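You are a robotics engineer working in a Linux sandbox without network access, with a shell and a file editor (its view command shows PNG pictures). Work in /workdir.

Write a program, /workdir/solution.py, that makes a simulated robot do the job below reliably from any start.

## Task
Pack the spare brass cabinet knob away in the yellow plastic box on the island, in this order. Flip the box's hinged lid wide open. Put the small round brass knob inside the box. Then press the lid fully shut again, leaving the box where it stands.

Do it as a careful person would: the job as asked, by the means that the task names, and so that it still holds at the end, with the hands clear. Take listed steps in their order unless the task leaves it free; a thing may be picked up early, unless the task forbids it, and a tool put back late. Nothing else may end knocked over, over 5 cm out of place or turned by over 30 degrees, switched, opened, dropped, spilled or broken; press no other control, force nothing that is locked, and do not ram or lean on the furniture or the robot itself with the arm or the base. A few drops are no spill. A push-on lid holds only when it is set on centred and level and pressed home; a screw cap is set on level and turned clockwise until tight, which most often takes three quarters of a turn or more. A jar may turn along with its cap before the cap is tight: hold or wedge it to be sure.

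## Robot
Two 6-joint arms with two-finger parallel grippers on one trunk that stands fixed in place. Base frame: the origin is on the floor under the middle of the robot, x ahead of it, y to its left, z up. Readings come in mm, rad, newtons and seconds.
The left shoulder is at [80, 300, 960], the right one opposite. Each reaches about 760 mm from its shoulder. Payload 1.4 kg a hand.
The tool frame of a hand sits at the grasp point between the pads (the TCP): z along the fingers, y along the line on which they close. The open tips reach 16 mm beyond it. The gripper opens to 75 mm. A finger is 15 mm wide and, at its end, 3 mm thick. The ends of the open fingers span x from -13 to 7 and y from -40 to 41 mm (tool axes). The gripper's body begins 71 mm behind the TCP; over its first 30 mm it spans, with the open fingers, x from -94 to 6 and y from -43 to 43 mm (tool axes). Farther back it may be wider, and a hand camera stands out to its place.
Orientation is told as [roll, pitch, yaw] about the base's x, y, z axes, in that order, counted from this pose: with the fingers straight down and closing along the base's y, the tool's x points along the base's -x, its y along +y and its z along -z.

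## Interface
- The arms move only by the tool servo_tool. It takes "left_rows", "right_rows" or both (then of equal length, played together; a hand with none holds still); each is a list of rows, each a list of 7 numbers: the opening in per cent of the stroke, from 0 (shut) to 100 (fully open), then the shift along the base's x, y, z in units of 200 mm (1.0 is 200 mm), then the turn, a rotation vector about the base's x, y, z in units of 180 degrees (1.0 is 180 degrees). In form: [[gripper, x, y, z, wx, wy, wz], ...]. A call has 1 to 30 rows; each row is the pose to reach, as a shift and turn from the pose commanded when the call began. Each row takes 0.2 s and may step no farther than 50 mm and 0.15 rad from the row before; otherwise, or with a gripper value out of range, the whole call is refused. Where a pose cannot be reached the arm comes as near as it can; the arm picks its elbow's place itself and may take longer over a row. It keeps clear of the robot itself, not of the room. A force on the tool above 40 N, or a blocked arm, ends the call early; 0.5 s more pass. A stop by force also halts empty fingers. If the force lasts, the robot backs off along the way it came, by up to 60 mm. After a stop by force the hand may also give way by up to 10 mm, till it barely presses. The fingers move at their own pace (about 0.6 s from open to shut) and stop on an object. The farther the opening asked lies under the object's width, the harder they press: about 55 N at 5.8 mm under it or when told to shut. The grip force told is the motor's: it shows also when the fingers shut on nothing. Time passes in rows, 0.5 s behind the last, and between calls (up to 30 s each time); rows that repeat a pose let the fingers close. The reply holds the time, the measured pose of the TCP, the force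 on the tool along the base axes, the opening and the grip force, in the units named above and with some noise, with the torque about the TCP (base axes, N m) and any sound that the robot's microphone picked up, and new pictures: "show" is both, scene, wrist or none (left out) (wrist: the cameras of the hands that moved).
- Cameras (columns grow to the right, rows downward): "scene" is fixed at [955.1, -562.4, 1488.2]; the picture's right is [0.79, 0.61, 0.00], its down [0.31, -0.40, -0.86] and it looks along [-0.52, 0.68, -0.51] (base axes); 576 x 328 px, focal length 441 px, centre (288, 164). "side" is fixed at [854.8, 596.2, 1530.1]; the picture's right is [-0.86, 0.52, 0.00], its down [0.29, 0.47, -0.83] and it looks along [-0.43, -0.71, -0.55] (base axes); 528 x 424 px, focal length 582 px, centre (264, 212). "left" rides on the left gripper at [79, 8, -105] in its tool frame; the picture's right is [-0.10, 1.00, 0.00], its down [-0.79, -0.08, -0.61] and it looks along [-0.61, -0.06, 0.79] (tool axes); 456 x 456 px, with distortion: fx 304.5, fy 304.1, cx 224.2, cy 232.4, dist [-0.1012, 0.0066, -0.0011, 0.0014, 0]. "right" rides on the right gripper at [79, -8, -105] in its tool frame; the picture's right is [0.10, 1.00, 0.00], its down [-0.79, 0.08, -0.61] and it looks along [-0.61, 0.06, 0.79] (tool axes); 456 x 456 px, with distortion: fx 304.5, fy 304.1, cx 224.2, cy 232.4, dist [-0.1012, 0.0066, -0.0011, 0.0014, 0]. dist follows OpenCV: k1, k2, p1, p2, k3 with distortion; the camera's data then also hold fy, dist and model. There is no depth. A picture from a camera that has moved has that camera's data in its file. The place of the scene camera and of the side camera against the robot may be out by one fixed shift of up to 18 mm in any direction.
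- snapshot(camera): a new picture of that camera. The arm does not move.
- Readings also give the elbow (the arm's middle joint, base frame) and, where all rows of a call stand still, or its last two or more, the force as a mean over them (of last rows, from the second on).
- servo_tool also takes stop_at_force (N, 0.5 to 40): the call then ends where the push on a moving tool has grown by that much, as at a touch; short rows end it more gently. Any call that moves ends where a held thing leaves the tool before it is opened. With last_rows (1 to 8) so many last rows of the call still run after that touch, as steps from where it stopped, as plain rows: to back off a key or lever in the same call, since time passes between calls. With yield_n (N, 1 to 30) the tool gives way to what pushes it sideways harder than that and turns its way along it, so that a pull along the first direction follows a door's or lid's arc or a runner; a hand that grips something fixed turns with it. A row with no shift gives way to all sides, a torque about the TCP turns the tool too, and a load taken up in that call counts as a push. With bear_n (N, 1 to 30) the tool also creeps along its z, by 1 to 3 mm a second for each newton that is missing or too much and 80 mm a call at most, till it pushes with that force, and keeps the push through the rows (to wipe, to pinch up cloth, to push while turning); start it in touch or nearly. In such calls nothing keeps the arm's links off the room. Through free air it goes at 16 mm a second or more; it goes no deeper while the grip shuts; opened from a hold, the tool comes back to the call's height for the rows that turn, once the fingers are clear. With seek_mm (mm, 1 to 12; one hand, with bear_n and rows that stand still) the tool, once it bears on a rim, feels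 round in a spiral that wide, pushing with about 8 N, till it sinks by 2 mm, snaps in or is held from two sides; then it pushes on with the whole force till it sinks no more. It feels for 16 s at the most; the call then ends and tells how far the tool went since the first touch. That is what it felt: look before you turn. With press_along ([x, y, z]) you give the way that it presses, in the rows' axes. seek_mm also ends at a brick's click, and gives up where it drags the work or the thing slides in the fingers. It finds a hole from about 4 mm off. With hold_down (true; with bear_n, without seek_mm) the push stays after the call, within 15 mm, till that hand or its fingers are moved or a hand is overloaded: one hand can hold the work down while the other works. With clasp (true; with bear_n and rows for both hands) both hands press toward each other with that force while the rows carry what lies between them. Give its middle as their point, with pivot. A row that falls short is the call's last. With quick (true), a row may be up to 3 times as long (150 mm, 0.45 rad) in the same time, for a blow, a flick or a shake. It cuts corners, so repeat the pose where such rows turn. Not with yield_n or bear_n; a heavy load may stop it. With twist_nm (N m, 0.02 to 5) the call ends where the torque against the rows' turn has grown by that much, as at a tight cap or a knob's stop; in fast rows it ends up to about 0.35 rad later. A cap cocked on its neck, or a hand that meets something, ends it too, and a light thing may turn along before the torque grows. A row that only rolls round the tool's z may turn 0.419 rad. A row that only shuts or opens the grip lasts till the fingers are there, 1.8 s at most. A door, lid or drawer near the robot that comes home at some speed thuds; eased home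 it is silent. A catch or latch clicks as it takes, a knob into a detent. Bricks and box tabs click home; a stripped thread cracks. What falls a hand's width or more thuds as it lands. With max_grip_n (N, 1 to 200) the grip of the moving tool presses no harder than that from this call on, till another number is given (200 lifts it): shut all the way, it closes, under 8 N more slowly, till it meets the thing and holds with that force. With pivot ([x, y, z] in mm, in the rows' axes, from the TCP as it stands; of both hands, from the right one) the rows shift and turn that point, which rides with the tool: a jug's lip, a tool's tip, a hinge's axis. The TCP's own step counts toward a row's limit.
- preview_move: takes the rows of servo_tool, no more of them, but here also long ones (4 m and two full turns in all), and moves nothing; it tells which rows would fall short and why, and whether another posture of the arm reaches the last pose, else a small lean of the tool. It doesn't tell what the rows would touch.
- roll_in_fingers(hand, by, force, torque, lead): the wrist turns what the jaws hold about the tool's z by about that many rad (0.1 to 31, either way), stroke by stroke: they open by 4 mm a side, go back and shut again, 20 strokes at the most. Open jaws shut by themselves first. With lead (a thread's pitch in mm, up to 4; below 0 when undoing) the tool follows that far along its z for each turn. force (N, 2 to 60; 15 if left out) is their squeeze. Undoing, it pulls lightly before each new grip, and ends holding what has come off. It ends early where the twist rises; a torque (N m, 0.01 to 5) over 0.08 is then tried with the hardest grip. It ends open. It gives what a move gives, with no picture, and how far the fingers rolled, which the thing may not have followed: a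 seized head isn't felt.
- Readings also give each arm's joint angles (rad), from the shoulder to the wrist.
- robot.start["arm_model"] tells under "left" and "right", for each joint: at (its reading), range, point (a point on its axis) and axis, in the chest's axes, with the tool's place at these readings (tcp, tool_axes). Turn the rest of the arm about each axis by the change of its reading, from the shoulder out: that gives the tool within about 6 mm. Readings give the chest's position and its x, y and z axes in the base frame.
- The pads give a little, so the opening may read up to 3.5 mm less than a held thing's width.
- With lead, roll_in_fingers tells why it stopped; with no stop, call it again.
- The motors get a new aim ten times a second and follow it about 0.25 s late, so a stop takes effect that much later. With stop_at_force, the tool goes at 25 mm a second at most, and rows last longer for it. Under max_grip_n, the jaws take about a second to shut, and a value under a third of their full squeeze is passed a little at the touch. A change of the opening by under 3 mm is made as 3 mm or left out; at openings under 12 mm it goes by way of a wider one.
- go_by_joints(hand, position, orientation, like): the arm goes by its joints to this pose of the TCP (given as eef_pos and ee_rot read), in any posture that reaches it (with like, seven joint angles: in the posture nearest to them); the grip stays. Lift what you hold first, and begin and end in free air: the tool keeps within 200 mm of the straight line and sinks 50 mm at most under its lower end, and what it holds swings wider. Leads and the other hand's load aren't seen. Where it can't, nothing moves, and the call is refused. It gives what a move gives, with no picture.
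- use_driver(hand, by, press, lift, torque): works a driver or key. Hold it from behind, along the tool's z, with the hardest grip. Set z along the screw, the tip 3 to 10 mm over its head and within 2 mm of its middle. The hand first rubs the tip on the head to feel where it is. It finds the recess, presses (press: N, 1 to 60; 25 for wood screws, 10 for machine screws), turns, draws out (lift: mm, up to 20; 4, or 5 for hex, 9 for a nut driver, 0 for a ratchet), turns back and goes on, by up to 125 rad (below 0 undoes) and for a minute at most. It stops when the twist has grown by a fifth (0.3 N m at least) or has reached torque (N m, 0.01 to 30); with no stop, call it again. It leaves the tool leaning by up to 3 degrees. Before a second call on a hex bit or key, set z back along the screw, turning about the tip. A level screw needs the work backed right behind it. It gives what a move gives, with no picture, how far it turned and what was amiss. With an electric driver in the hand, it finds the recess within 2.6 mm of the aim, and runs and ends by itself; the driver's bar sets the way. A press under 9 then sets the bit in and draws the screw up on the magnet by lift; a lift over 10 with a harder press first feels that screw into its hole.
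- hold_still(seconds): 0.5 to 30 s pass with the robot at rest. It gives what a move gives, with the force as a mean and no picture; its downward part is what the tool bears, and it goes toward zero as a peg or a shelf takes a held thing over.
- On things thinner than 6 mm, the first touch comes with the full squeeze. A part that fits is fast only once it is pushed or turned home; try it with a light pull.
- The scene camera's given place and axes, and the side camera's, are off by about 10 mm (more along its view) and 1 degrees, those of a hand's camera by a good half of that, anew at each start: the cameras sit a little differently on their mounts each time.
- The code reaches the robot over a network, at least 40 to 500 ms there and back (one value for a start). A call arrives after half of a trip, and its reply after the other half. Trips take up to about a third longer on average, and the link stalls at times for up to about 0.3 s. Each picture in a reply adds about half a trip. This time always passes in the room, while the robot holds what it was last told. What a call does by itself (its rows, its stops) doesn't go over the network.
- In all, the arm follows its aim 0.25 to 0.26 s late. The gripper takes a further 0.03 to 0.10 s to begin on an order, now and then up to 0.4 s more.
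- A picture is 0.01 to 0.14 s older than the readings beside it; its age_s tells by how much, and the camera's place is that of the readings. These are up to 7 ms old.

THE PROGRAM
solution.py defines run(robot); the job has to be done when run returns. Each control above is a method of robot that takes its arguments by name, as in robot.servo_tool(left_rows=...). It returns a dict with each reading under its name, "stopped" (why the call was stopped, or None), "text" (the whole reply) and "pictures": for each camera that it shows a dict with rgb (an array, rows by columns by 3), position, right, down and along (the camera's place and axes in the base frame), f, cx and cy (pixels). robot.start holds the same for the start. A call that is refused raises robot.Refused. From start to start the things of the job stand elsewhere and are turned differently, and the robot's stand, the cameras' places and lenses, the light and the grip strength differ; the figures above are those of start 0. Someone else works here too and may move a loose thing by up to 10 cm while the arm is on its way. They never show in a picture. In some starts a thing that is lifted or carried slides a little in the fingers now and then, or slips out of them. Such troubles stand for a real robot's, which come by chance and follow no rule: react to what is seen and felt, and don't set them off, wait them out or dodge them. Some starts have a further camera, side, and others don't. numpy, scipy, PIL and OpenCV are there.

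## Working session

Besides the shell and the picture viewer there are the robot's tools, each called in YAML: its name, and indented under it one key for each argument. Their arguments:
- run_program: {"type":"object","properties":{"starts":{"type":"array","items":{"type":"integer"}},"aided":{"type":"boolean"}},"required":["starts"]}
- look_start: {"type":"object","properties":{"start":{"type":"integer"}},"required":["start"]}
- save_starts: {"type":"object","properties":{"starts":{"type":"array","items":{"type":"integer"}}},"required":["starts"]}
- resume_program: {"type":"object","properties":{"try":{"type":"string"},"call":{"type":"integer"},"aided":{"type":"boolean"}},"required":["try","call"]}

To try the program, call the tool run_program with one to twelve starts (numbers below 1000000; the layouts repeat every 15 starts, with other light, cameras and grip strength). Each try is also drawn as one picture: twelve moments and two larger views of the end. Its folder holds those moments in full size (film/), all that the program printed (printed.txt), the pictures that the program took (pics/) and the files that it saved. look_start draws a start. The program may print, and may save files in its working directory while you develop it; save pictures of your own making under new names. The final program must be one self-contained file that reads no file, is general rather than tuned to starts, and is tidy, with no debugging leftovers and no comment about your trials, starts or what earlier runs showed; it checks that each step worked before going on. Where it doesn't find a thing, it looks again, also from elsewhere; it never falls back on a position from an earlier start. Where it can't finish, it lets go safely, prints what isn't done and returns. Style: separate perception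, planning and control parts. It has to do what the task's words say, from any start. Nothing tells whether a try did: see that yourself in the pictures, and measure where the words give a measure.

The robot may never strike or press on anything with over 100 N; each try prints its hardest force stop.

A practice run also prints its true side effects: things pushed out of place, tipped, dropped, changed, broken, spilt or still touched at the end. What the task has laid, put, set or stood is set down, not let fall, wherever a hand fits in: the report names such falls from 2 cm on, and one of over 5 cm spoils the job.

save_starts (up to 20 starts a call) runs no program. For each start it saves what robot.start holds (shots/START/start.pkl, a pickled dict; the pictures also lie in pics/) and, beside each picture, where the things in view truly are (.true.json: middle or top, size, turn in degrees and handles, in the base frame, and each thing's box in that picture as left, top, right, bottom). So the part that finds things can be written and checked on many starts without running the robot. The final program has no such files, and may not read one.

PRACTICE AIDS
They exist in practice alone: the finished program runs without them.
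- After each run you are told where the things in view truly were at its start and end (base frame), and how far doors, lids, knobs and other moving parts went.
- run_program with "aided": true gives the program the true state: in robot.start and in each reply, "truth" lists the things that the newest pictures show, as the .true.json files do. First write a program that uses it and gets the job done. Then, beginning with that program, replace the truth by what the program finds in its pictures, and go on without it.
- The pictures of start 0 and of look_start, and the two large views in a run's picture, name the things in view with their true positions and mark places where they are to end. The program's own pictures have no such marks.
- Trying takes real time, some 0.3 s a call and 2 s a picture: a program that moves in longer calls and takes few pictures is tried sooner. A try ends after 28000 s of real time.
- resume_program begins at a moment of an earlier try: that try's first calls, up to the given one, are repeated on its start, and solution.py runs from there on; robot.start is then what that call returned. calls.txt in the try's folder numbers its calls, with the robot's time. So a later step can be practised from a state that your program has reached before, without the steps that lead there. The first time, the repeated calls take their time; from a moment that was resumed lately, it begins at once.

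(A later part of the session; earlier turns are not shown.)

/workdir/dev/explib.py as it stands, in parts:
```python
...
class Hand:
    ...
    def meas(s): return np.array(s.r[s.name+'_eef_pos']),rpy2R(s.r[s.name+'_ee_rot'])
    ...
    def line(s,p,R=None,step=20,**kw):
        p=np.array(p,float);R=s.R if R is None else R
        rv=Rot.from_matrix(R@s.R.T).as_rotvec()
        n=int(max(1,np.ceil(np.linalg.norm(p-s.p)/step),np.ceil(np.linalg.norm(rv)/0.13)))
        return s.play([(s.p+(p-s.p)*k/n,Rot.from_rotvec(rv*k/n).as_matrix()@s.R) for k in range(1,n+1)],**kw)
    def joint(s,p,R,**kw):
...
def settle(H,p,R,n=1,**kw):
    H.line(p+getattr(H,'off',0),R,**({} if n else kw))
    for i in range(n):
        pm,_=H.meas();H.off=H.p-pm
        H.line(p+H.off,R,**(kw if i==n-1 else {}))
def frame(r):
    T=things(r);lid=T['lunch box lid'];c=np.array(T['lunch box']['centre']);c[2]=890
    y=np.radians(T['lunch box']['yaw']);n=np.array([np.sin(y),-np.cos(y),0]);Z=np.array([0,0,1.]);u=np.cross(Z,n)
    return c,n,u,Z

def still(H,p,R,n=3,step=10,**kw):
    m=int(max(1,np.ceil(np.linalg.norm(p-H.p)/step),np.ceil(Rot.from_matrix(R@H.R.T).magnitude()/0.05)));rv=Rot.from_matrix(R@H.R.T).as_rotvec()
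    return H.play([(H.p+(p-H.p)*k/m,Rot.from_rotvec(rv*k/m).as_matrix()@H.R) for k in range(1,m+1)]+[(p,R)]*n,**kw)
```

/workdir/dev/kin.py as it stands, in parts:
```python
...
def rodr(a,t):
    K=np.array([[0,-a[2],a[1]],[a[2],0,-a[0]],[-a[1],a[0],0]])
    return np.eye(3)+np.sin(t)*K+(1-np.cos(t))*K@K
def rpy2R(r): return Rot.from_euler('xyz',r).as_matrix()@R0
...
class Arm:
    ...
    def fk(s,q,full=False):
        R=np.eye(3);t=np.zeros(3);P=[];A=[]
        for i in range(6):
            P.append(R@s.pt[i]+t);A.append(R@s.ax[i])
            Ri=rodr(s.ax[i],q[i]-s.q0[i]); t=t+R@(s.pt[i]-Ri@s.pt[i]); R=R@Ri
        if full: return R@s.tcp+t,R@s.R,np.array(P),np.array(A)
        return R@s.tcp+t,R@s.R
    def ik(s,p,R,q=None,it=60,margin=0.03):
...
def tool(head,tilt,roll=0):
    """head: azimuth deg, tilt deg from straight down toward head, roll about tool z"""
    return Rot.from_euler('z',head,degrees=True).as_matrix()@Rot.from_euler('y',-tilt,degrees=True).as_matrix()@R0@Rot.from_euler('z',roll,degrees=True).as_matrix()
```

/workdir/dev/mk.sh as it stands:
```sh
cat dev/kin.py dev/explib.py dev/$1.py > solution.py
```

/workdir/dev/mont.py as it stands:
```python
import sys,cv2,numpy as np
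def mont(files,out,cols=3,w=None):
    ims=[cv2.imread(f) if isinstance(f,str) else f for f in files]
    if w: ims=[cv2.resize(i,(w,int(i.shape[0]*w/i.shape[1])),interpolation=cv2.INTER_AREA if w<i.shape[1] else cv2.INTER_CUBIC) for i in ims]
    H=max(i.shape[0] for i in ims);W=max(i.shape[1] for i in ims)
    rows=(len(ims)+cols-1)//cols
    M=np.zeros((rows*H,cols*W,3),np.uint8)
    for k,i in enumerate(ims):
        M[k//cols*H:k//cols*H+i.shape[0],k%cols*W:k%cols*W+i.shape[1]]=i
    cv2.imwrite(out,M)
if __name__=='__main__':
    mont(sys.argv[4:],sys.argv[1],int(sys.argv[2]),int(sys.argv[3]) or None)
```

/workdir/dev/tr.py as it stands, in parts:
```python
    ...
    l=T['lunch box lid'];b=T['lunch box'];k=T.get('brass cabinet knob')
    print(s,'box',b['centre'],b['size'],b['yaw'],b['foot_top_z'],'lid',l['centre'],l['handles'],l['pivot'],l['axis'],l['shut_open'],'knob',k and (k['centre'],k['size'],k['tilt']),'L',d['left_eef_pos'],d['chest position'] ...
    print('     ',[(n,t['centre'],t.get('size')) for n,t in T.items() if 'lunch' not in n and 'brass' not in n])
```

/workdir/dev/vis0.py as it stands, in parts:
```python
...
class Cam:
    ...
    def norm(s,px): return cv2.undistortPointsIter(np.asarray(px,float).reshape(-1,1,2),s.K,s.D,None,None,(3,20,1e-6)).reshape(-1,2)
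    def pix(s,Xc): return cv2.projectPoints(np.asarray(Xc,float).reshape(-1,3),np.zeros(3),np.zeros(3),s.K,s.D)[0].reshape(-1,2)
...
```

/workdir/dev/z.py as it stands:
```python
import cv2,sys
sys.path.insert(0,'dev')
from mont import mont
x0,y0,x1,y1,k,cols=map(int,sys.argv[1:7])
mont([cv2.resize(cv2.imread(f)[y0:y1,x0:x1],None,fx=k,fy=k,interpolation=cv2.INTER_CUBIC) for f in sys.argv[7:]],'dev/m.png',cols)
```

```bash
cd /workdir; cat >> dev/explib.py <<'E'
KJ=np.array([80,80,80,10,10,10.])
def loaded(H,p,R,F,pt):
    """command pose so that tool at (p,R) pushes with F (N) at tool point pt"""
    q,e=H.arm.ik(p,R,H.q(),margin=0)
    pp,RR,P,A=H.arm.fk(q,True)
    tau=np.cross(A,pp+RR@pt-P)@np.array(F)/1000
    return H.arm.fk(q+tau/KJ)
def tipinfo(H,c,n,u,pts):
    pm,Rm=H.meas()
    print('      ',[tuple(float(round(v,1)) for v in ((pm+Rm@t-c)@n,(pm+Rm@t-c)@u,(pm+Rm@t-c)[2])) for t in pts],'d.n',round(float(Rm[:,1]@n),2),'grip',H.r[H.name+'_finger_force'])
E
cat > dev/e5.py <<'E'
def run(robot):
    log=[];L=Hand(robot,'left',log);Rr=Hand(robot,'right',log)
    c,n,u,Z=frame(robot.start)
    head=np.degrees(np.arctan2(-n[1],-n[0]))
    L.line(L.p+[-20,0,110],tool(0,15),step=30,g=17)
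    R=tool(head,98,-90);tip=np.array([0,6.4,16]);up=np.array([0,-6.4,16])
    L.joint(c+n*110+Z*70-R@tip,R)
    settle(L,c+n*90+Z*26-R@tip,R,show='both')
    tipinfo(L,c,n,u,[tip,up])
    for d,z in [(75,26),(70,26),(66,26),(62,28),(60,34),(60,40)]:
        still(L,c+n*d+Z*z-R@tip+L.off,R,n=1,step=3,show='wrist');tipinfo(L,c,n,u,[tip,up])
    for g in [22,27,32,37,45]:
        L.g=g;still(L,L.p+Z*2,R,n=2,show='wrist');tipinfo(L,c,n,u,[np.array([0,s*g*.375,16]) for s in (1,-1)])
    pickle.dump(log,open('log.pkl','wb'))
E
sh dev/mk.sh e5
```

```text
(no output)
```

run_program:
  starts: [13]
  aided: true

```text
start 13: the program ran to its end; ended at 22 s after 15 calls; force stops 0; side effects: none; picture: runs/008_start13/film.png
truly, at the start (base frame, mm): lunch box lid middle [589.0, 83.0, 957.0], turned to -0.0 degrees (shut 0.0, open 105.0); brass cabinet knob middle [652.0, -89.0, 903.0], turned -84.0 degrees; lunch box middle [591.0, 82.0, 911.0], turned -117.0 degrees; shelf edge with loose banding middle [810.0, 350.0, 899.0], turned 90.0 degrees; undrilled drawer front middle [840.0, -320.0, 899.0], turned 88.0 degrees
truly, at the end (base frame, mm): lunch box lid middle [589.0, 83.0, 957.0], turned to -0.0 degrees (shut 0.0, open 105.0); brass cabinet knob middle [652.0, -89.0, 903.0], turned -84.0 degrees; lunch box middle [591.0, 82.0, 911.0], turned -117.0 degrees; patched filler panel middle [840.0, 30.0, 899.0], turned 92.0 degrees; shelf edge with loose banding middle [810.0, 350.0, 899.0], turned 90.0 degrees; undrilled drawer front middle [840.0, -320.0, 899.0], turned 88.0 degrees
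truly, parts that move: lunch box lid turns from 0 (shut) to 105 (open) degrees: -0 at the start, -0 to -0 on the way, -0 at the end
t t 9.0 cmd [521.3 114.9 875.3] err [-21.5  14.8  90.1] [ 2.9  3.9 -0.7] F [-2.8, 1.5, 2.1] w 13.5 None  box [591.0, 82.0, 911.0] -117.0 tilt 0 lid -0.0
       [(86.6, -1.0, 69.9), (87.3, -0.8, 82.7)] d.n -0.06 grip 0.0
6  left t 10.3 cmd [525.7 112.6 875.3] err [-22.2  14.5  89.9] [ 3.   4.  -0.7] F [-1.6, 1.2, 2.1] w 13.5 None  box [591.0, 82.0, 911.0] -117.0 tilt 0 lid -0.0
       [(82.1, -0.3, 69.7), (82.8, -0.1, 82.5)] d.n -0.05 grip 0.0
7  left t 11.6 cmd [529.3 110.8 875.3] err [-21.9  15.   89.9] [ 3.   4.  -0.7] F [-2.4, 0.9, 1.5] w 13.5 None  box [591.0, 82.0, 911.0] -117.0 tilt 0 lid -0.0
       [(78.1, -0.9, 69.7), (78.7, -0.8, 82.5)] d.n -0.05 grip 0.0
8  left t 12.9 cmd [532.8 109.  877.3] err [-22.   15.5  88.1] [ 2.9  4.1 -0.7] F [-2.9, 1.1, 1.2] w 13.5 None  box [591.0, 82.0, 911.0] -117.0 tilt 0 lid -0.0
       [(74.4, -1.3, 69.8), (75.1, -1.2, 82.6)] d.n -0.05 grip 0.1
9  left t 14.4 cmd [534.6 108.1 883.3] err [-20.7  14.5  80. ] [ 3.1  5.1 -0.8] F [-0.8, 0.6, -2.7] w 13.5 None  box [591.0, 82.0, 911.0] -117.0 tilt 0 lid -0.0
       [(70.9, -1.0, 67.5), (71.4, -0.9, 80.3)] d.n -0.04 grip 0.0
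10  left t 15.7 cmd [534.6 108.1 889.3] err [-20.5  14.2  80.6] [ 3.1  5.1 -0.8] F [0.5, 1.5, -3.3] w 13.5 None  box [591.0, 82.0, 911.0] -117.0 tilt 0 lid -0.0
       [(70.6, -0.8, 74.1), (71.1, -0.7, 86.9)] d.n -0.04 grip 0.0
11  left t 17.0 cmd [534.6 108.1 891.3] err [-20.4  14.2  80.6] [ 3.   5.  -0.8] F [0.5, 0.3, -2.8] w 16.5 None  box [591.0, 82.0, 911.0] -117.0 tilt 0 lid -0.0
       [(70.4, -0.9, 74.3), (71.1, -0.8, 90.8)] d.n -0.04 grip 0.0
12  left t 18.3 cmd [534.6 108.1 893.3] err [-20.6  14.3  80.6] [ 3.   4.9 -0.8] F [0.1, 0.0, -3.4] w 20.5 None  box [591.0, 82.0, 911.0] -117.0 tilt 0 lid -0.0
       [(70.6, -0.9, 74.4), (71.4, -0.8, 94.7)] d.n -0.04 grip 0.1
13  left t 19.6 cmd [534.6 108.1 895.3] err [-20.3  14.3  81.7] [ 3.   5.  -0.8] F [0.2, -0.4, -3.8] w 24.3 None  box [591.0, 82.0, 911.0] -117.0 tilt 0 lid -0.0
       [(70.2, -1.0, 75.6), (71.2, -0.9, 99.6)] d.n -0.04 grip 0.1
14  left t 20.9 cmd [534.6 108.1 897.3] err [-20.5  13.5  82.4] [ 3.   4.9 -0.8] F [0.1, 0.6, -2.4] w 27.3 None  box [591.0, 82.0, 911.0] -117.0 tilt 0 lid -0.0
       [(70.0, -0.2, 76.5), (71.1, -0.1, 104.2)] d.n -0.04 grip 0.0
15  left t 22.2 cmd [534.6 108.1 899.3] err [-20.6  13.7  81. ] [ 3.   4.9 -0.8] F [0.2, 0.6, -2.6] w 33.5 None  box [591.0, 82.0, 911.0] -117.0 tilt 0 lid -0.0
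       [(70.0, -0.4, 74.1), (71.4, -0.2, 107.8)] d.n -0.04 grip 0.1
```

```bash
cd /workdir; R=$(ls -d runs/*|tail -1); python3 dev/z.py 130 110 370 330 1 6 $(ls $R/pics/0*left.png | tail -n +2 | head -12)
```

```text
(no output)
```

View /workdir/dev/m.png

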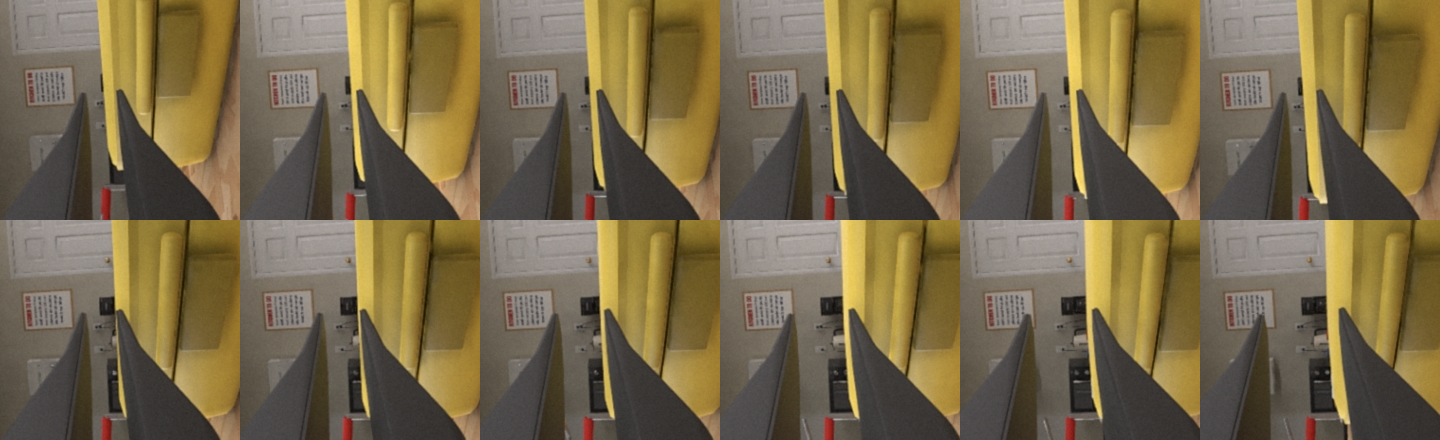

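```bash
cd /workdir; cat > dev/e6.py <<'E'
def run(robot):
    log=[];L=Hand(robot,'left',log);Rr=Hand(robot,'right',log)
    L.line(L.p+[-20,0,110],tool(0,15),step=30)
    Rr.line(Rr.p+[-20,0,110],tool(0,15),step=30)
    Rr.joint(np.array([440,-20,1100.]),tool(90,52))
    for roll,g in [(0,100),(90,100),(90,0),(-90,17),(0,0)]:
        R=tool(0,90,roll);p=np.array([540,200,1110.])+R@np.array([44,0,0])
        L.joint(p,R,g=g);log.append(robot.snapshot(camera='right'))
    for t,z in [(98,925),(90,925),(85,925),(80,925)]:
        p=np.array([515,118,z]);R=tool(-27,t,-90)
        print(robot.preview_move(left_rows=[[20,*((p-L.p)/200).tolist(),*(Rot.from_matrix(R@L.R.T).as_rotvec()/np.pi).tolist()]])['text'],L.arm.ik(p,R))
    pickle.dump(log,open('log.pkl','wb'))
E
sh dev/mk.sh e6
```

```text
(no output)
```

run_program:
  starts: [13]
  aided: true

```text
start 13: the program ran to its end; ended at 23 s after 17 calls; force stops 0; side effects: none; picture: runs/009_start13/film.png
truly, at the start (base frame, mm): lunch box lid middle [589.0, 83.0, 957.0], turned to -0.0 degrees (shut 0.0, open 105.0); brass cabinet knob middle [652.0, -89.0, 903.0], turned -84.0 degrees; lunch box middle [591.0, 82.0, 911.0], turned -117.0 degrees; shelf edge with loose banding middle [810.0, 350.0, 899.0], turned 90.0 degrees; undrilled drawer front middle [840.0, -320.0, 899.0], turned 88.0 degrees
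truly, at the end (base frame, mm): lunch box lid middle [589.0, 83.0, 957.0], turned to -0.0 degrees (shut 0.0, open 105.0); brass cabinet knob middle [652.0, -89.0, 903.0], turned -84.0 degrees; lunch box middle [591.0, 82.0, 911.0], turned -117.0 degrees; shelf edge with loose banding middle [810.0, 350.0, 899.0], turned 90.0 degrees; patched filler panel middle [840.0, 30.0, 899.0], turned 92.0 degrees
truly, parts that move: lunch box lid turns from 0 (shut) to 105 (open) degrees: -0 at the start, -0 to -0 on the way, -0 at the end
1  left t 1.4 cmd [377.2 299.3 995.4] err [ 2.4 -1.  -5.3] [ 0.1  0.8 -0. ] F [-1.1, -0.3, -3.1] w 75.1 None  box [591.0, 82.0, 911.0] -117.0 tilt 0 lid -0.0
2  right t 2.8 cmd [ 377.8 -302.7  994.5] err [-0.7 -0.3 -4.8] [-0.2  0.9 -0.1] F [2.1, 0.0, -1.2] w 75.1 None  box [591.0, 82.0, 911.0] -117.0 tilt 0 lid -0.0
3  right t 6.1 cmd [ 440.  -20. 1100.] err [ 0.6 -1.9  1.5] [ 0.2 -0.4 -0.5] F [-0.4, 0.3, -0.1] w 75.1 None  box [591.0, 82.0, 911.0] -117.0 tilt 0 lid -0.0
4  left t 8.7 cmd [ 540.  200. 1066.] err [ 2.7 -1.1 -2.2] [ 0.3  0.9 -0.1] F [4.2, -0.7, 2.6] w 75.1 None  box [591.0, 82.0, 911.0] -117.0 tilt 0 lid -0.0
6  left t 11.9 cmd [ 540.  244. 1110.] err [ 2.1 -0.4 -1.3] [-0.5  0.3 -0.1] F [3.6, -0.4, 1.8] w 75.1 None  box [591.0, 82.0, 911.0] -117.0 tilt 0 lid -0.0
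8  left t 13.6 cmd [ 540.  244. 1110.] err [ 2.2  0.4 -1.3] [-0.1  0.3 -0. ] F [3.5, -1.0, 0.1] w 0.0 None  box [591.0, 82.0, 911.0] -117.0 tilt 0 lid -0.0
10  left t 19.0 cmd [ 540.  156. 1110.] err [ 1.6 -0.7 -2.5] [ 0.3  0.3 -0.1] F [1.4, -0.3, 0.4] w 13.0 None  box [591.0, 82.0, 911.0] -117.0 tilt 0 lid -0.0
12  left t 22.3 cmd [ 540.  200. 1066.] err [ 1.5  0.3 -2. ] [-0.1  0.3 -0.1] F [2.2, -0.7, 0.5] w 0.0 None  box [591.0, 82.0, 911.0] -117.0 tilt 0 lid -0.0
left hand would fall short: row 1 (row 1: joint 4 at its end (1 is at the shoulder); short by 25.0 mm and 0.244 rad; no clear posture reaches the last pose from here; it does with the tool turned by [0.105, 0.157, -0.192] rad about the base axes) (array([ 0.19660909,  0.67657957,  2.37173352, -1.50589   ,  1.28094006,
        1.56837965]), np.float64(25.3213740211408))
every row is in reach (array([ 0.20305037,  0.67244497,  2.40644623, -1.50589   ,  1.30244337,
        1.57001901]), np.float64(0.5076819817979719))
every row is in reach (array([ 0.20368182,  0.58529441,  2.4121137 , -1.33627848,  1.30441591,
        1.54694808]), np.float64(8.11172995625548e-05))
every row is in reach (array([ 0.20516897,  0.50314816,  2.40139542, -1.15312826,  1.30899915,
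        1.52355387]), np.float64(0.0019339526379484843))
```

```bash
cd /workdir; R=$(ls -d runs/*|tail -1); python3 - <<E
import sys,pickle;sys.path.insert(0,'dev')
from vis0 import *
from kin import *
from mont import mont
log=pickle.load(open('$R/log.pkl','rb'));ims=[]
for r in log:
    if r.get('pictures') and 'right' in r['pictures']:
        cam=Cam(r['pictures']['right']);last=r if 'left_eef_pos' in r else last
        p=np.array(last['left_eef_pos']);R=rpy2R(last['left_ee_rot'])
        # orthophoto in the plane through the J6 axis facing the camera
        a=R[:,2];k=0 if abs(R[2,0])>0.7 else 1
        zz,vv=np.meshgrid(np.arange(-260,40,1/3),np.arange(-120,120,1/3))
        X=np.zeros(zz.shape+(3,));X[...,2]=zz;X[...,k]=vv
        if k==1:X[...,0]=-44
        px=cam.pix((X.reshape(-1,3)@R.T+p-cam.p)@cam.R).reshape(zz.shape+(2,)).astype(np.float32)
        im=cv2.remap((255*(cam.rgb[...,::-1]/255.)**0.6).astype(np.uint8),px[...,0],px[...,1],cv2.INTER_CUBIC)
        for z in range(-250,40,50):
            for v in range(-100,120,50): cv2.drawMarker(im,((z+260)*3,(v+120)*3),(0,0,255),0,10)
            cv2.putText(im,str(z),((z+260)*3,15),0,.5,(0,0,255))
        for v in range(-100,120,50): cv2.putText(im,'xy'[k]+str(v),(0,(v+120)*3-5),0,.5,(0,0,255))
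        ims.append(im)
    elif 'left_eef_pos' in r: last=r
mont(ims[:4],'dev/m.png',2,800)
E
```

```text
(no output)
```

View /workdir/dev/m.png

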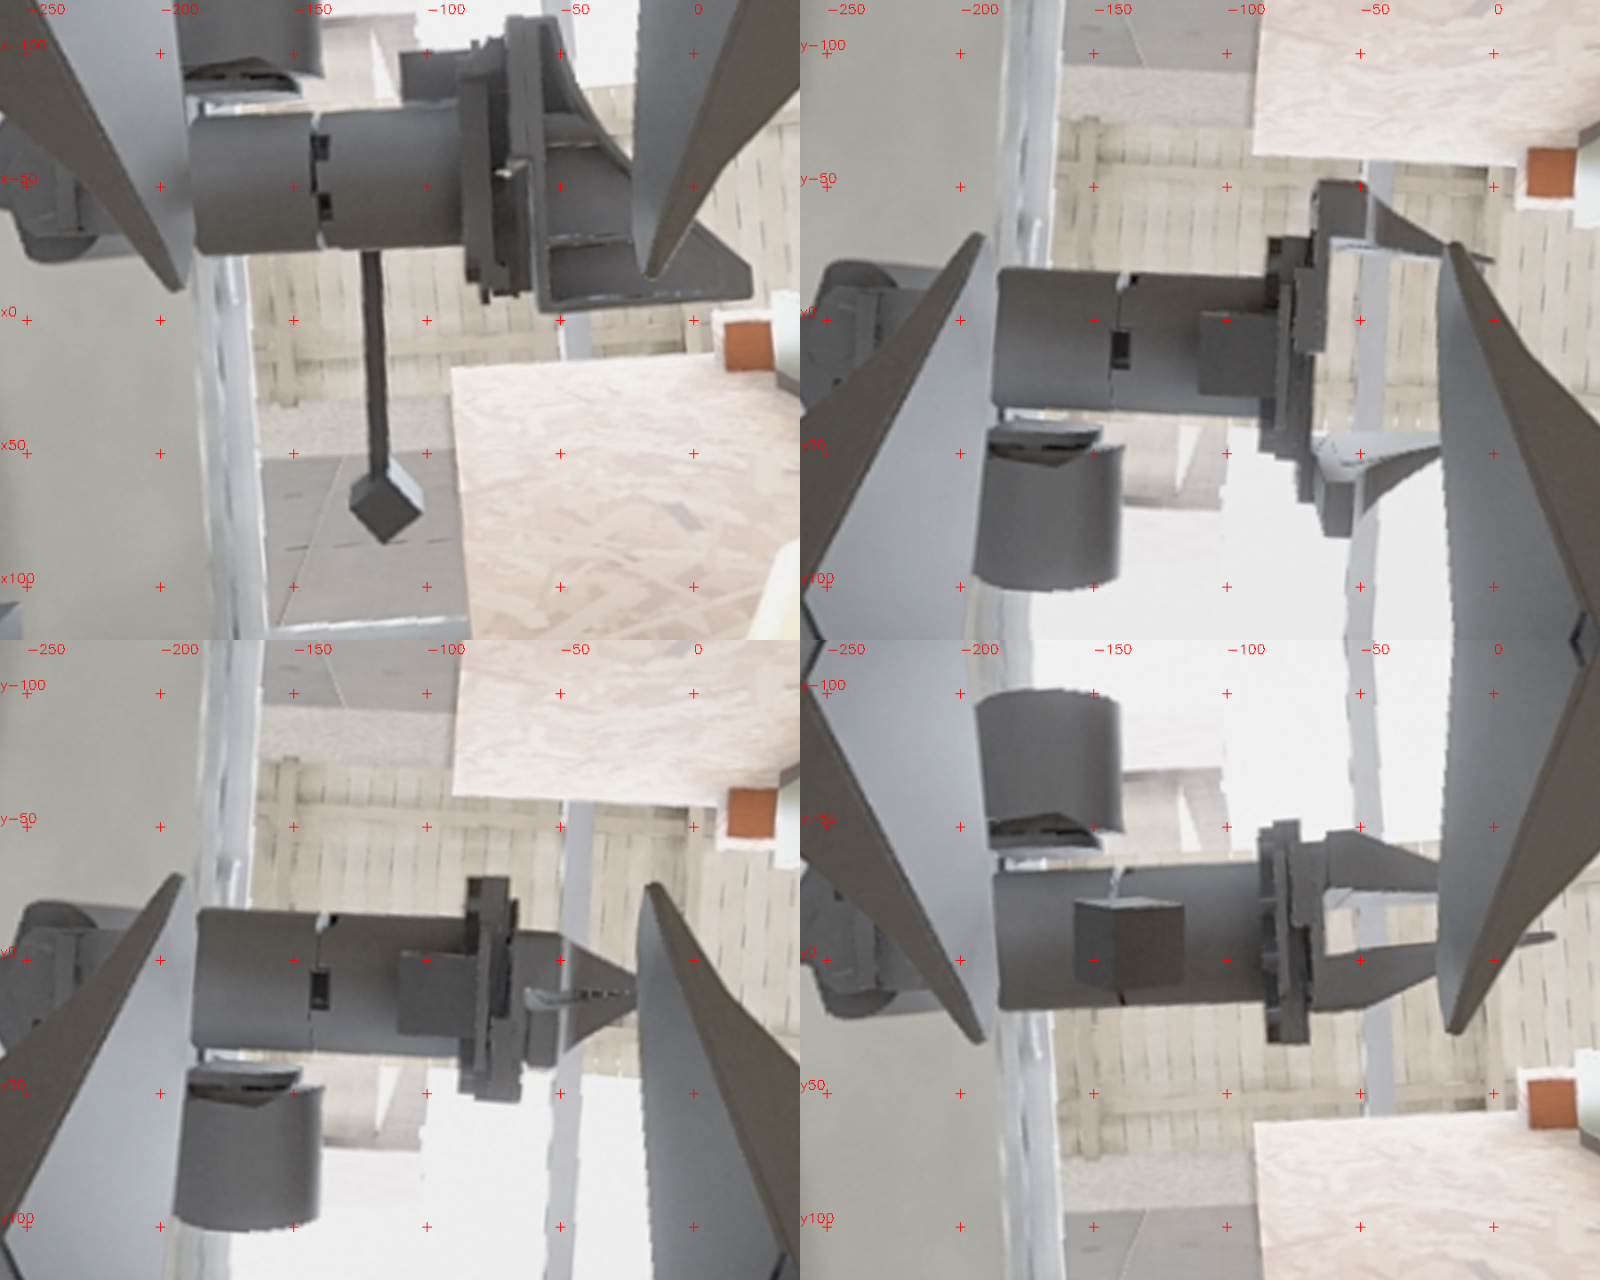

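```bash
cd /workdir; cat > dev/geo.py <<'E'
import numpy as np
FING=[(16,-7,3),(8,-14,4),(0,-22,5.5),(-15,-38,8),(-35,-60,16),(-52,-94,23),(-64,-94,23)]
def hand_pts(w,sg):
    """returns points (N,3), radii (N,), kind"""
    P=[];Rr=[];K=[]
    for z,x0,t in FING:
        for x in np.linspace(x0,6,2+int((6-x0)//30)):
            for s in (1,-1):
                for y in (w/2,w/2+t): P.append((x,s*y,z));Rr.append(0);K.append(0 if z>=-15 else 1)
    for x in (-94,-69,-44,-19,6):
        for y in (-43,0,43):
            for z in (-86,-62): P.append((x,y,z));Rr.append(0);K.append(1)
    for z in (-100,-125,-150,-175): P.append((-44,0,z));Rr.append(31);K.append(1)
    P.append((77,8*sg,-115));Rr.append(17);K.append(1)
    for x in (10,30,50): P.append((x,8*sg,-120));Rr.append(5);K.append(1)
    return np.array(P,float),np.array(Rr,float),np.array(K)
def rbox(P,a=105,b=68,r=25,z0=0,z1=88,e=8):
    d=np.abs(P[...,:2])-[b-r,a-r];h=np.linalg.norm(np.maximum(d,0),axis=-1)+np.minimum(d.max(-1),0)-r
    v=np.stack([h+e,np.abs(P[...,2]-(z0+z1)/2)-(z1-z0)/2+e],-1)
    return np.linalg.norm(np.maximum(v,0),axis=-1)+np.minimum(v.max(-1),0)-e
E
cat > dev/s1.py <<'E'
import sys,pickle,json;sys.path.insert(0,'dev')
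from kin import *
from geo import *
d0=pickle.load(open('shots/0/start.pkl','rb'));arms={h:Arm(d0,h) for h in ('left','right')}
def layout(s):
    T={t['name']:t for t in json.load(open(f'shots/{s}/pics/000_scene.true.json'))['things']};b=T['lunch box']
    return np.array(b['centre'][:2]+[890.]),Rot.from_euler('z',b['yaw']-90,degrees=True).as_matrix()
if __name__=='__main__':
  cands=[]
  for tilt in range(50,92,3):
   for psi in range(-85,86,5):
    z=np.array([-np.sin(np.radians(tilt))*np.cos(np.radians(psi)),np.sin(np.radians(tilt))*np.sin(np.radians(psi)),-np.cos(np.radians(tilt))])
    e1=np.cross(z,[0,0,1]);e1/=np.linalg.norm(e1);e2=np.cross(e1,z)
    for ro in range(-80,81,4):
        d=np.cos(np.radians(ro))*e2+np.sin(np.radians(ro))*e1
        if not 0.06<d[0]<0.2: continue
        for s in (1,-1):
            R=np.array([np.cross(s*d,z),s*d,z]).T
            P,r,K=hand_pts(13,1);W=P@R.T
            tips=(P[:,2]==16);low=tips&(P[:,1]*s<0);up=tips&(P[:,1]*s>0)
            k=np.where(low)[0][np.argmin(W[low,0])]
            ku=np.where(up&(np.abs(P[:,1])>8))[0];ku=ku[np.argmin(W[ku,0])]
            p=np.array([68-W[k,0],-W[ku,1],43-W[ku,2]]);W=W+p
            ct=(W[:,2]-r).min();cb=(rbox(W)-r)[K==1].min();cf=rbox(W)[(K==0)&(P[:,2]<0)].min()
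            if ct>3 and cb>5 and cf>2: cands.append((d[2],tilt,psi,s,ct,cb,p,R,d))
  cands.sort(key=lambda c:-c[0]);print(len(cands))
  for c in cands[:60:2]: print(np.round(c[:6],2),c[8].round(2),'xn',c[7][0,0].round(2))
  for s in range(15):
    c,Rb=layout(s);o=[]
    for h,a in arms.items():
        for k in cands:
            if a.ik(c+Rb@k[6],Rb@k[7],it=25,margin=0.1)[1]<1: o.append((h,np.round(k[:6],2).tolist()));break
    print(s,round(np.degrees(np.arctan2(Rb[1,0],Rb[0,0]))%360),o)
E
time python3 dev/s1.py
```

```text
377
[  0.94  71.   -80.    -1.     6.08   7.32] [ 0.08 -0.34  0.94] xn -0.98
[  0.93  80.   -35.     1.     3.58   9.18] [ 0.06 -0.37  0.93] xn 0.59
[  0.92  68.   -80.    -1.    11.11   7.27] [ 0.07 -0.39  0.92] xn -0.98
[  0.91  68.   -75.    -1.     5.33  10.86] [ 0.11 -0.41  0.91] xn -0.96
[ 0.91 68.   70.    1.    5.33 15.26] [0.07 0.42 0.91] xn -0.95
[  0.91  68.   -80.    -1.     5.33   6.38] [ 0.14 -0.4   0.91] xn -0.98
[  0.9   80.   -30.     1.     4.1   15.19] [ 0.07 -0.43  0.9 ] xn 0.52
[  0.9   65.   -80.    -1.    16.23   7.19] [ 0.06 -0.44  0.9 ] xn -0.99
[  0.89  77.   -35.     1.     8.66   8.12] [ 0.06 -0.45  0.89] xn 0.6
[  0.89  65.   -75.    -1.    10.58  10.74] [ 0.09 -0.45  0.89] xn -0.97
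[  0.89  65.   -80.    -1.    10.58   6.3 ] [ 0.13 -0.44  0.89] xn -0.98
[  0.87  65.   -75.    -1.     5.25   9.87] [ 0.16 -0.46  0.87] xn -0.96
[  0.87  65.   -65.    -1.     5.25  18.52] [ 0.08 -0.48  0.87] xn -0.92
[ 0.87 65.   70.    1.    5.25 14.25] [0.12 0.48 0.87] xn -0.94
[  0.87  80.   -30.     1.     4.88  15.03] [ 0.1  -0.48  0.87] xn 0.51
[  0.86  62.   -80.    -1.    15.92   6.19] [ 0.13 -0.49  0.86] xn -0.98
[  0.86  62.   -75.    -1.    15.92  10.59] [ 0.08 -0.5   0.86] xn -0.97
[  0.86  77.   -35.     1.     9.43   7.89] [ 0.11 -0.5   0.86] xn 0.59
[  0.85  62.   -80.    -1.    10.72   5.31] [ 0.19 -0.49  0.85] xn -0.97
[  0.85  74.   -35.     1.    14.07   6.79] [ 0.07 -0.52  0.85] xn 0.61
[  0.85  62.   -75.    -1.    10.72   9.71] [ 0.15 -0.51  0.85] xn -0.96
[ 0.85 62.   70.    1.   10.72 14.04] [0.1  0.52 0.85] xn -0.95
[  0.84  59.   -75.    -1.    21.33  10.4 ] [ 0.07 -0.54  0.84] xn -0.97
[  0.84  59.   -80.    -1.    21.33   6.07] [ 0.12 -0.53  0.84] xn -0.98
[  0.84  80.   -30.     1.     3.66  15.01] [ 0.14 -0.53  0.84] xn 0.5
[  0.84  80.   -25.     1.     3.66  20.93] [ 0.09 -0.54  0.84] xn 0.44
[ 0.83 62.   60.    1.    5.86 21.53] [0.08 0.55 0.83] xn -0.89
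[  0.83  62.   -65.    -1.     5.86  17.42] [ 0.12 -0.54  0.83] xn -0.92
[ 0.83 62.   70.    1.    5.86 13.18] [0.17 0.53 0.83] xn -0.94
[  0.83  77.   -30.     1.    10.45  13.79] [ 0.1  -0.55  0.83] xn 0.53
0 127 [('left', [0.93, 80.0, -35.0, 1.0, 3.58, 9.18]), ('right', [0.94, 71.0, -80.0, -1.0, 6.08, 7.32])]
1 202 [('left', [0.93, 80.0, 35.0, -1.0, 3.58, 9.18]), ('right', [0.93, 80.0, -35.0, 1.0, 3.58, 9.18])]
2 92 [('left', [0.94, 71.0, -80.0, -1.0, 6.08, 7.32])]
3 83 [('left', [0.94, 71.0, -80.0, -1.0, 6.08, 7.32])]
4 80 [('left', [0.94, 71.0, -80.0, -1.0, 6.08, 7.32]), ('right', [0.94, 71.0, -80.0, -1.0, 6.08, 7.32])]
5 238 [('left', [0.94, 71.0, 80.0, 1.0, 6.08, 7.32]), ('right', [0.93, 80.0, -35.0, 1.0, 3.58, 9.18])]
6 107 [('left', [0.94, 71.0, -80.0, -1.0, 6.08, 7.32]), ('right', [0.94, 71.0, -80.0, -1.0, 6.08, 7.32])]
7 141 [('left', [0.93, 80.0, -35.0, 1.0, 3.58, 9.18]), ('right', [0.94, 71.0, -80.0, -1.0, 6.08, 7.32])]
8 291 [('right', [0.94, 71.0, 80.0, 1.0, 6.08, 7.32])]
9 217 [('left', [0.94, 71.0, 80.0, 1.0, 6.08, 7.32]), ('right', [0.93, 80.0, -35.0, 1.0, 3.58, 9.18])]
10 205 [('left', [0.94, 71.0, 80.0, 1.0, 6.08, 7.32]), ('right', [0.93, 80.0, -35.0, 1.0, 3.58, 9.18])]
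11 75 [('left', [0.94, 71.0, -80.0, -1.0, 6.08, 7.32]), ('right', [0.94, 71.0, -80.0, -1.0, 6.08, 7.32])]
12 279 [('right', [0.94, 71.0, 80.0, 1.0, 6.08, 7.32])]
13 153 [('left', [0.93, 80.0, -35.0, 1.0, 3.58, 9.18]), ('right', [0.94, 71.0, -80.0, -1.0, 6.08, 7.32])]
14 239 [('left', [0.94, 71.0, 80.0, 1.0, 6.08, 7.32]), ('right', [0.93, 80.0, -35.0, 1.0, 3.58, 9.18])]
real	0m8.247s
user	0m8.350s
sys	0m0.052s
```

```bash
cd /workdir; python3 - <<'E'
import json,numpy as np
o=[]
for s in range(15):
    T={t['name']:t for t in json.load(open(f'shots/{s}/pics/000_scene.true.json'))['things']};b=T['lunch box'];l=T['lunch box lid']
    y=np.radians(b['yaw']);n=np.array([np.sin(y),-np.cos(y),0]);c=np.array(b['centre'])
    o.append([(np.array(v)-c)@n for v in (l['centre'],l['handles'][0],l['pivot'])])
print(np.mean(o,0),np.std(o,0))
E
cat > dev/e7.py <<'E'
def run(robot):
    log=[];L=Hand(robot,'left',log);Rr=Hand(robot,'right',log)
    c,n,u,Z=frame(robot.start)
    L.line(L.p+[-20,0,130],tool(0,20),step=30,g=0)
    Rr.line(Rr.p+[-20,0,130],tool(0,20),step=30,g=0)
    def view(H,cam,tgt):
        cam=c+n*cam[0]+u*cam[1]+Z*cam[2];tgt=c+n*tgt[0]+u*tgt[1]+Z*tgt[2]
        best=None;sg=1 if H.name=='left' else -1
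        at=np.array([-0.61,-0.06*sg,0.79]);at=at+0.28*np.array([0.79,0,0.61]);at/=np.linalg.norm(at);ct=np.array([79,8*sg,-105.])
        a=(tgt-cam)/np.linalg.norm(tgt-cam);Ra=Rot.align_vectors([a],[at])[0].as_matrix()
        for t in np.arange(0,360,15):
            R=rodr(a,np.radians(t))@Ra;p=cam-R@ct
            P,r,K=hand_pts(0,sg);W=(P@R.T+p-c)@np.array([n,u,Z]).T
            if min((W[:,2]-r).min(),(rbox(W)-r).min())<25: continue
            q,e=H.arm.ik(p,R,margin=0.05)
            if e<1:
                m=np.abs(q-H.q()).sum()
                if best is None or m<best[0]: best=(m,p,R)
        if best is None: print('no view',cam);return
        H.joint(best[1],best[2],show='wrist')
    for cam in [(100,240,200),(60,280,130),(0,280,90),(120,260,80),(200,200,70),(220,150,130),(240,80,90),(230,20,140),(200,60,220),(130,120,260),(40,160,280)]: view(L,cam,(10,0,45))
    L.joint(np.array([300,300,1030.]),tool(0,20))
    for cam in [(-100,240,200),(-60,280,110),(-150,240,70),(-220,150,100),(-250,60,80),(-240,0,160),(-170,80,240)]: view(Rr,cam,(-10,0,45))
    pickle.dump(log,open('log.pkl','wb'))
E
cat > dev/mk.sh <<'E'
cat dev/kin.py dev/geo.py dev/explib.py dev/$1.py > solution.py
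E
sh dev/mk.sh e7
```

```text
[  2.72937504  72.02594732 -70.94487905] [0.36981618 0.23562011 0.3298589 ]
```

run_program:
  starts: [6]
  aided: true

```text
start 6: the program ran to its end; ended at 38 s after 21 calls; force stops 0; side effects: none; picture: runs/010_start6/film.png
truly, at the start (base frame, mm): lunch box lid middle [514.0, 68.0, 957.0], turned to -0.0 degrees (shut 0.0, open 105.0); brass cabinet knob middle [486.0, -128.0, 903.0], turned 54.0 degrees; lunch box middle [515.0, 65.0, 911.0], turned -163.0 degrees; shelf edge with loose banding middle [710.0, 300.0, 899.0], turned 90.0 degrees; undrilled drawer front middle [740.0, -370.0, 899.0], turned 88.0 degrees
truly, at the end (base frame, mm): lunch box lid middle [514.0, 68.0, 957.0], turned to -0.0 degrees (shut 0.0, open 105.0); brass cabinet knob middle [486.0, -128.0, 903.0], turned 54.0 degrees; lunch box middle [515.0, 65.0, 911.0], turned -163.0 degrees; patched filler panel middle [740.0, -20.0, 899.0], turned 92.0 degrees; shelf edge with loose banding middle [710.0, 300.0, 899.0], turned 90.0 degrees; cabinet bar pull middle [880.0, 0.0, 896.0], turned 90.0 degrees
truly, parts that move: lunch box lid turns from 0 (shut) to 105 (open) degrees: -0 at the start, -0 to -0 on the way, -0 at the end
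] err [ 0.7 -1.3 -0.5] [-0.3  0.4 -0. ] F [2.1, 0.0, -1.1] w 0.0 None  box [515.0, 65.0, 911.0] -163.0 tilt 0 lid -0.0
7  left t 11.7 cmd [373.3 124.7 977.6] err [ 0.1 -1.9 -1.6] [0.2 0.2 0. ] F [0.5, -0.7, 3.6] w 0.0 None  box [515.0, 65.0, 911.0] -163.0 tilt 0 lid -0.0
8  left t 13.2 cmd [ 392.3  133.  1000.3] err [-1.3 -0.5 -0.7] [-0.2 -0.2  0.3] F [-2.3, 0.7, -1.6] w 0.0 None  box [515.0, 65.0, 911.0] -163.0 tilt 0 lid -0.0
9  left t 14.4 cmd [428.6 154.1 983.4] err [-0.1  0.1  3.6] [-0.1 -0.   0.5] F [0.2, -1.0, 2.5] w 0.0 None  box [515.0, 65.0, 911.0] -163.0 tilt 0 lid -0.0
10  left t 16.1 cmd [448.4 153.6 995.6] err [-0.5 -0.4  0.4] [ 0.2 -0.2  0.1] F [-4.0, 0.8, -1.2] w 0.0 None  box [515.0, 65.0, 911.0] -163.0 tilt 0 lid -0.0
11  left t 17.8 cmd [ 424.7  142.  1024.4] err [ 1.5 -1.3  0.2] [-0.3 -0.1 -0. ] F [4.3, -1.8, 1.4] w 0.0 None  box [515.0, 65.0, 911.0] -163.0 tilt 0 lid -0.0
12  left t 19.4 cmd [ 405.6   99.2 1038.6] err [-0.8  1.6 -0.4] [-0.4 -0.1 -0.2] F [-1.5, 2.8, 0.0] w 0.0 None  box [515.0, 65.0, 911.0] -163.0 tilt 0 lid -0.0
13  left t 20.8 cmd [ 399.2   46.7 1048.2] err [-1.1  1.8 -0.2] [-0.6  0.2 -0.1] F [-1.6, 6.8, -2.2] w 0.0 None  box [515.0, 65.0, 911.0] -163.0 tilt 0 lid -0.0
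14  left t 25.4 cmd [ 300.  300. 1030.] err [2.4 0.7 1. ] [ 0.3  0.  -0.2] F [3.0, -0.9, 1.4] w 0.0 None  box [515.0, 65.0, 911.0] -163.0 tilt 0 lid -0.0
15  right t 28.1 cmd [ 414.5  -23.3 1053.1] err [-3.1 -2.9 -2.2] [ 0.   0.1 -0.1] F [-4.9, -4.4, -4.2] w 0.0 None  box [515.0, 65.0, 911.0] -163.0 tilt 0 lid -0.0
16  right t 29.3 cmd [ 380.7  -12.  1004.6] err [ 3.5  0.8 -0.7] [-0.3  0.6  0.2] F [4.9, 4.5, 2.6] w 0.0 None  box [515.0, 65.0, 911.0] -163.0 tilt 0 lid -0.0
17  right t 30.7 cmd [425.  -60.6 980.7] err [2.2 0.3 3.6] [-0.  -0.3 -0.3] F [1.8, 0.5, 2.3] w 0.0 None  box [515.0, 65.0, 911.0] -163.0 tilt 0 lid -0.0
18  right t 32.8 cmd [463.2 -60.5 993.2] err [ 0.1 -2.2  1.2] [ 0.3 -0.2 -0.7] F [-5.6, -2.5, -0.2] w 0.0 None  box [515.0, 65.0, 911.0] -163.0 tilt 0 lid -0.0
19  right t 34.2 cmd [500.7 -63.6 976.4] err [-3.3  0.1  0.9] [ 0.   0.2 -0.2] F [-8.0, -0.7, -0.2] w 0.0 None  box [515.0, 65.0, 911.0] -163.0 tilt 0 lid -0.0
20  right t 36.1 cmd [ 525.2  -53.1 1013.7] err [-1.3 -1.9  2.4] [ 0.5 -0.3 -0.1] F [0.5, -0.2, -1.2] w 0.0 None  box [515.0, 65.0, 911.0] -163.0 tilt 0 lid -0.0
21  right t 37.7 cmd [ 475.3  -19.4 1047.3] err [ 0.6 -0.3 -3.7] [-0.2  0.6  0.4] F [4.9, 3.4, 2.3] w 0.0 None  box [515.0, 65.0, 911.0] -163.0 tilt 0 lid -0.0
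```

```bash
cd /workdir; R=$(ls -d runs/*|tail -1); python3 dev/mont.py dev/m.png 6 300 $(ls $R/pics/0*t.png | tail -n +3)
```

```text
(no output)
```

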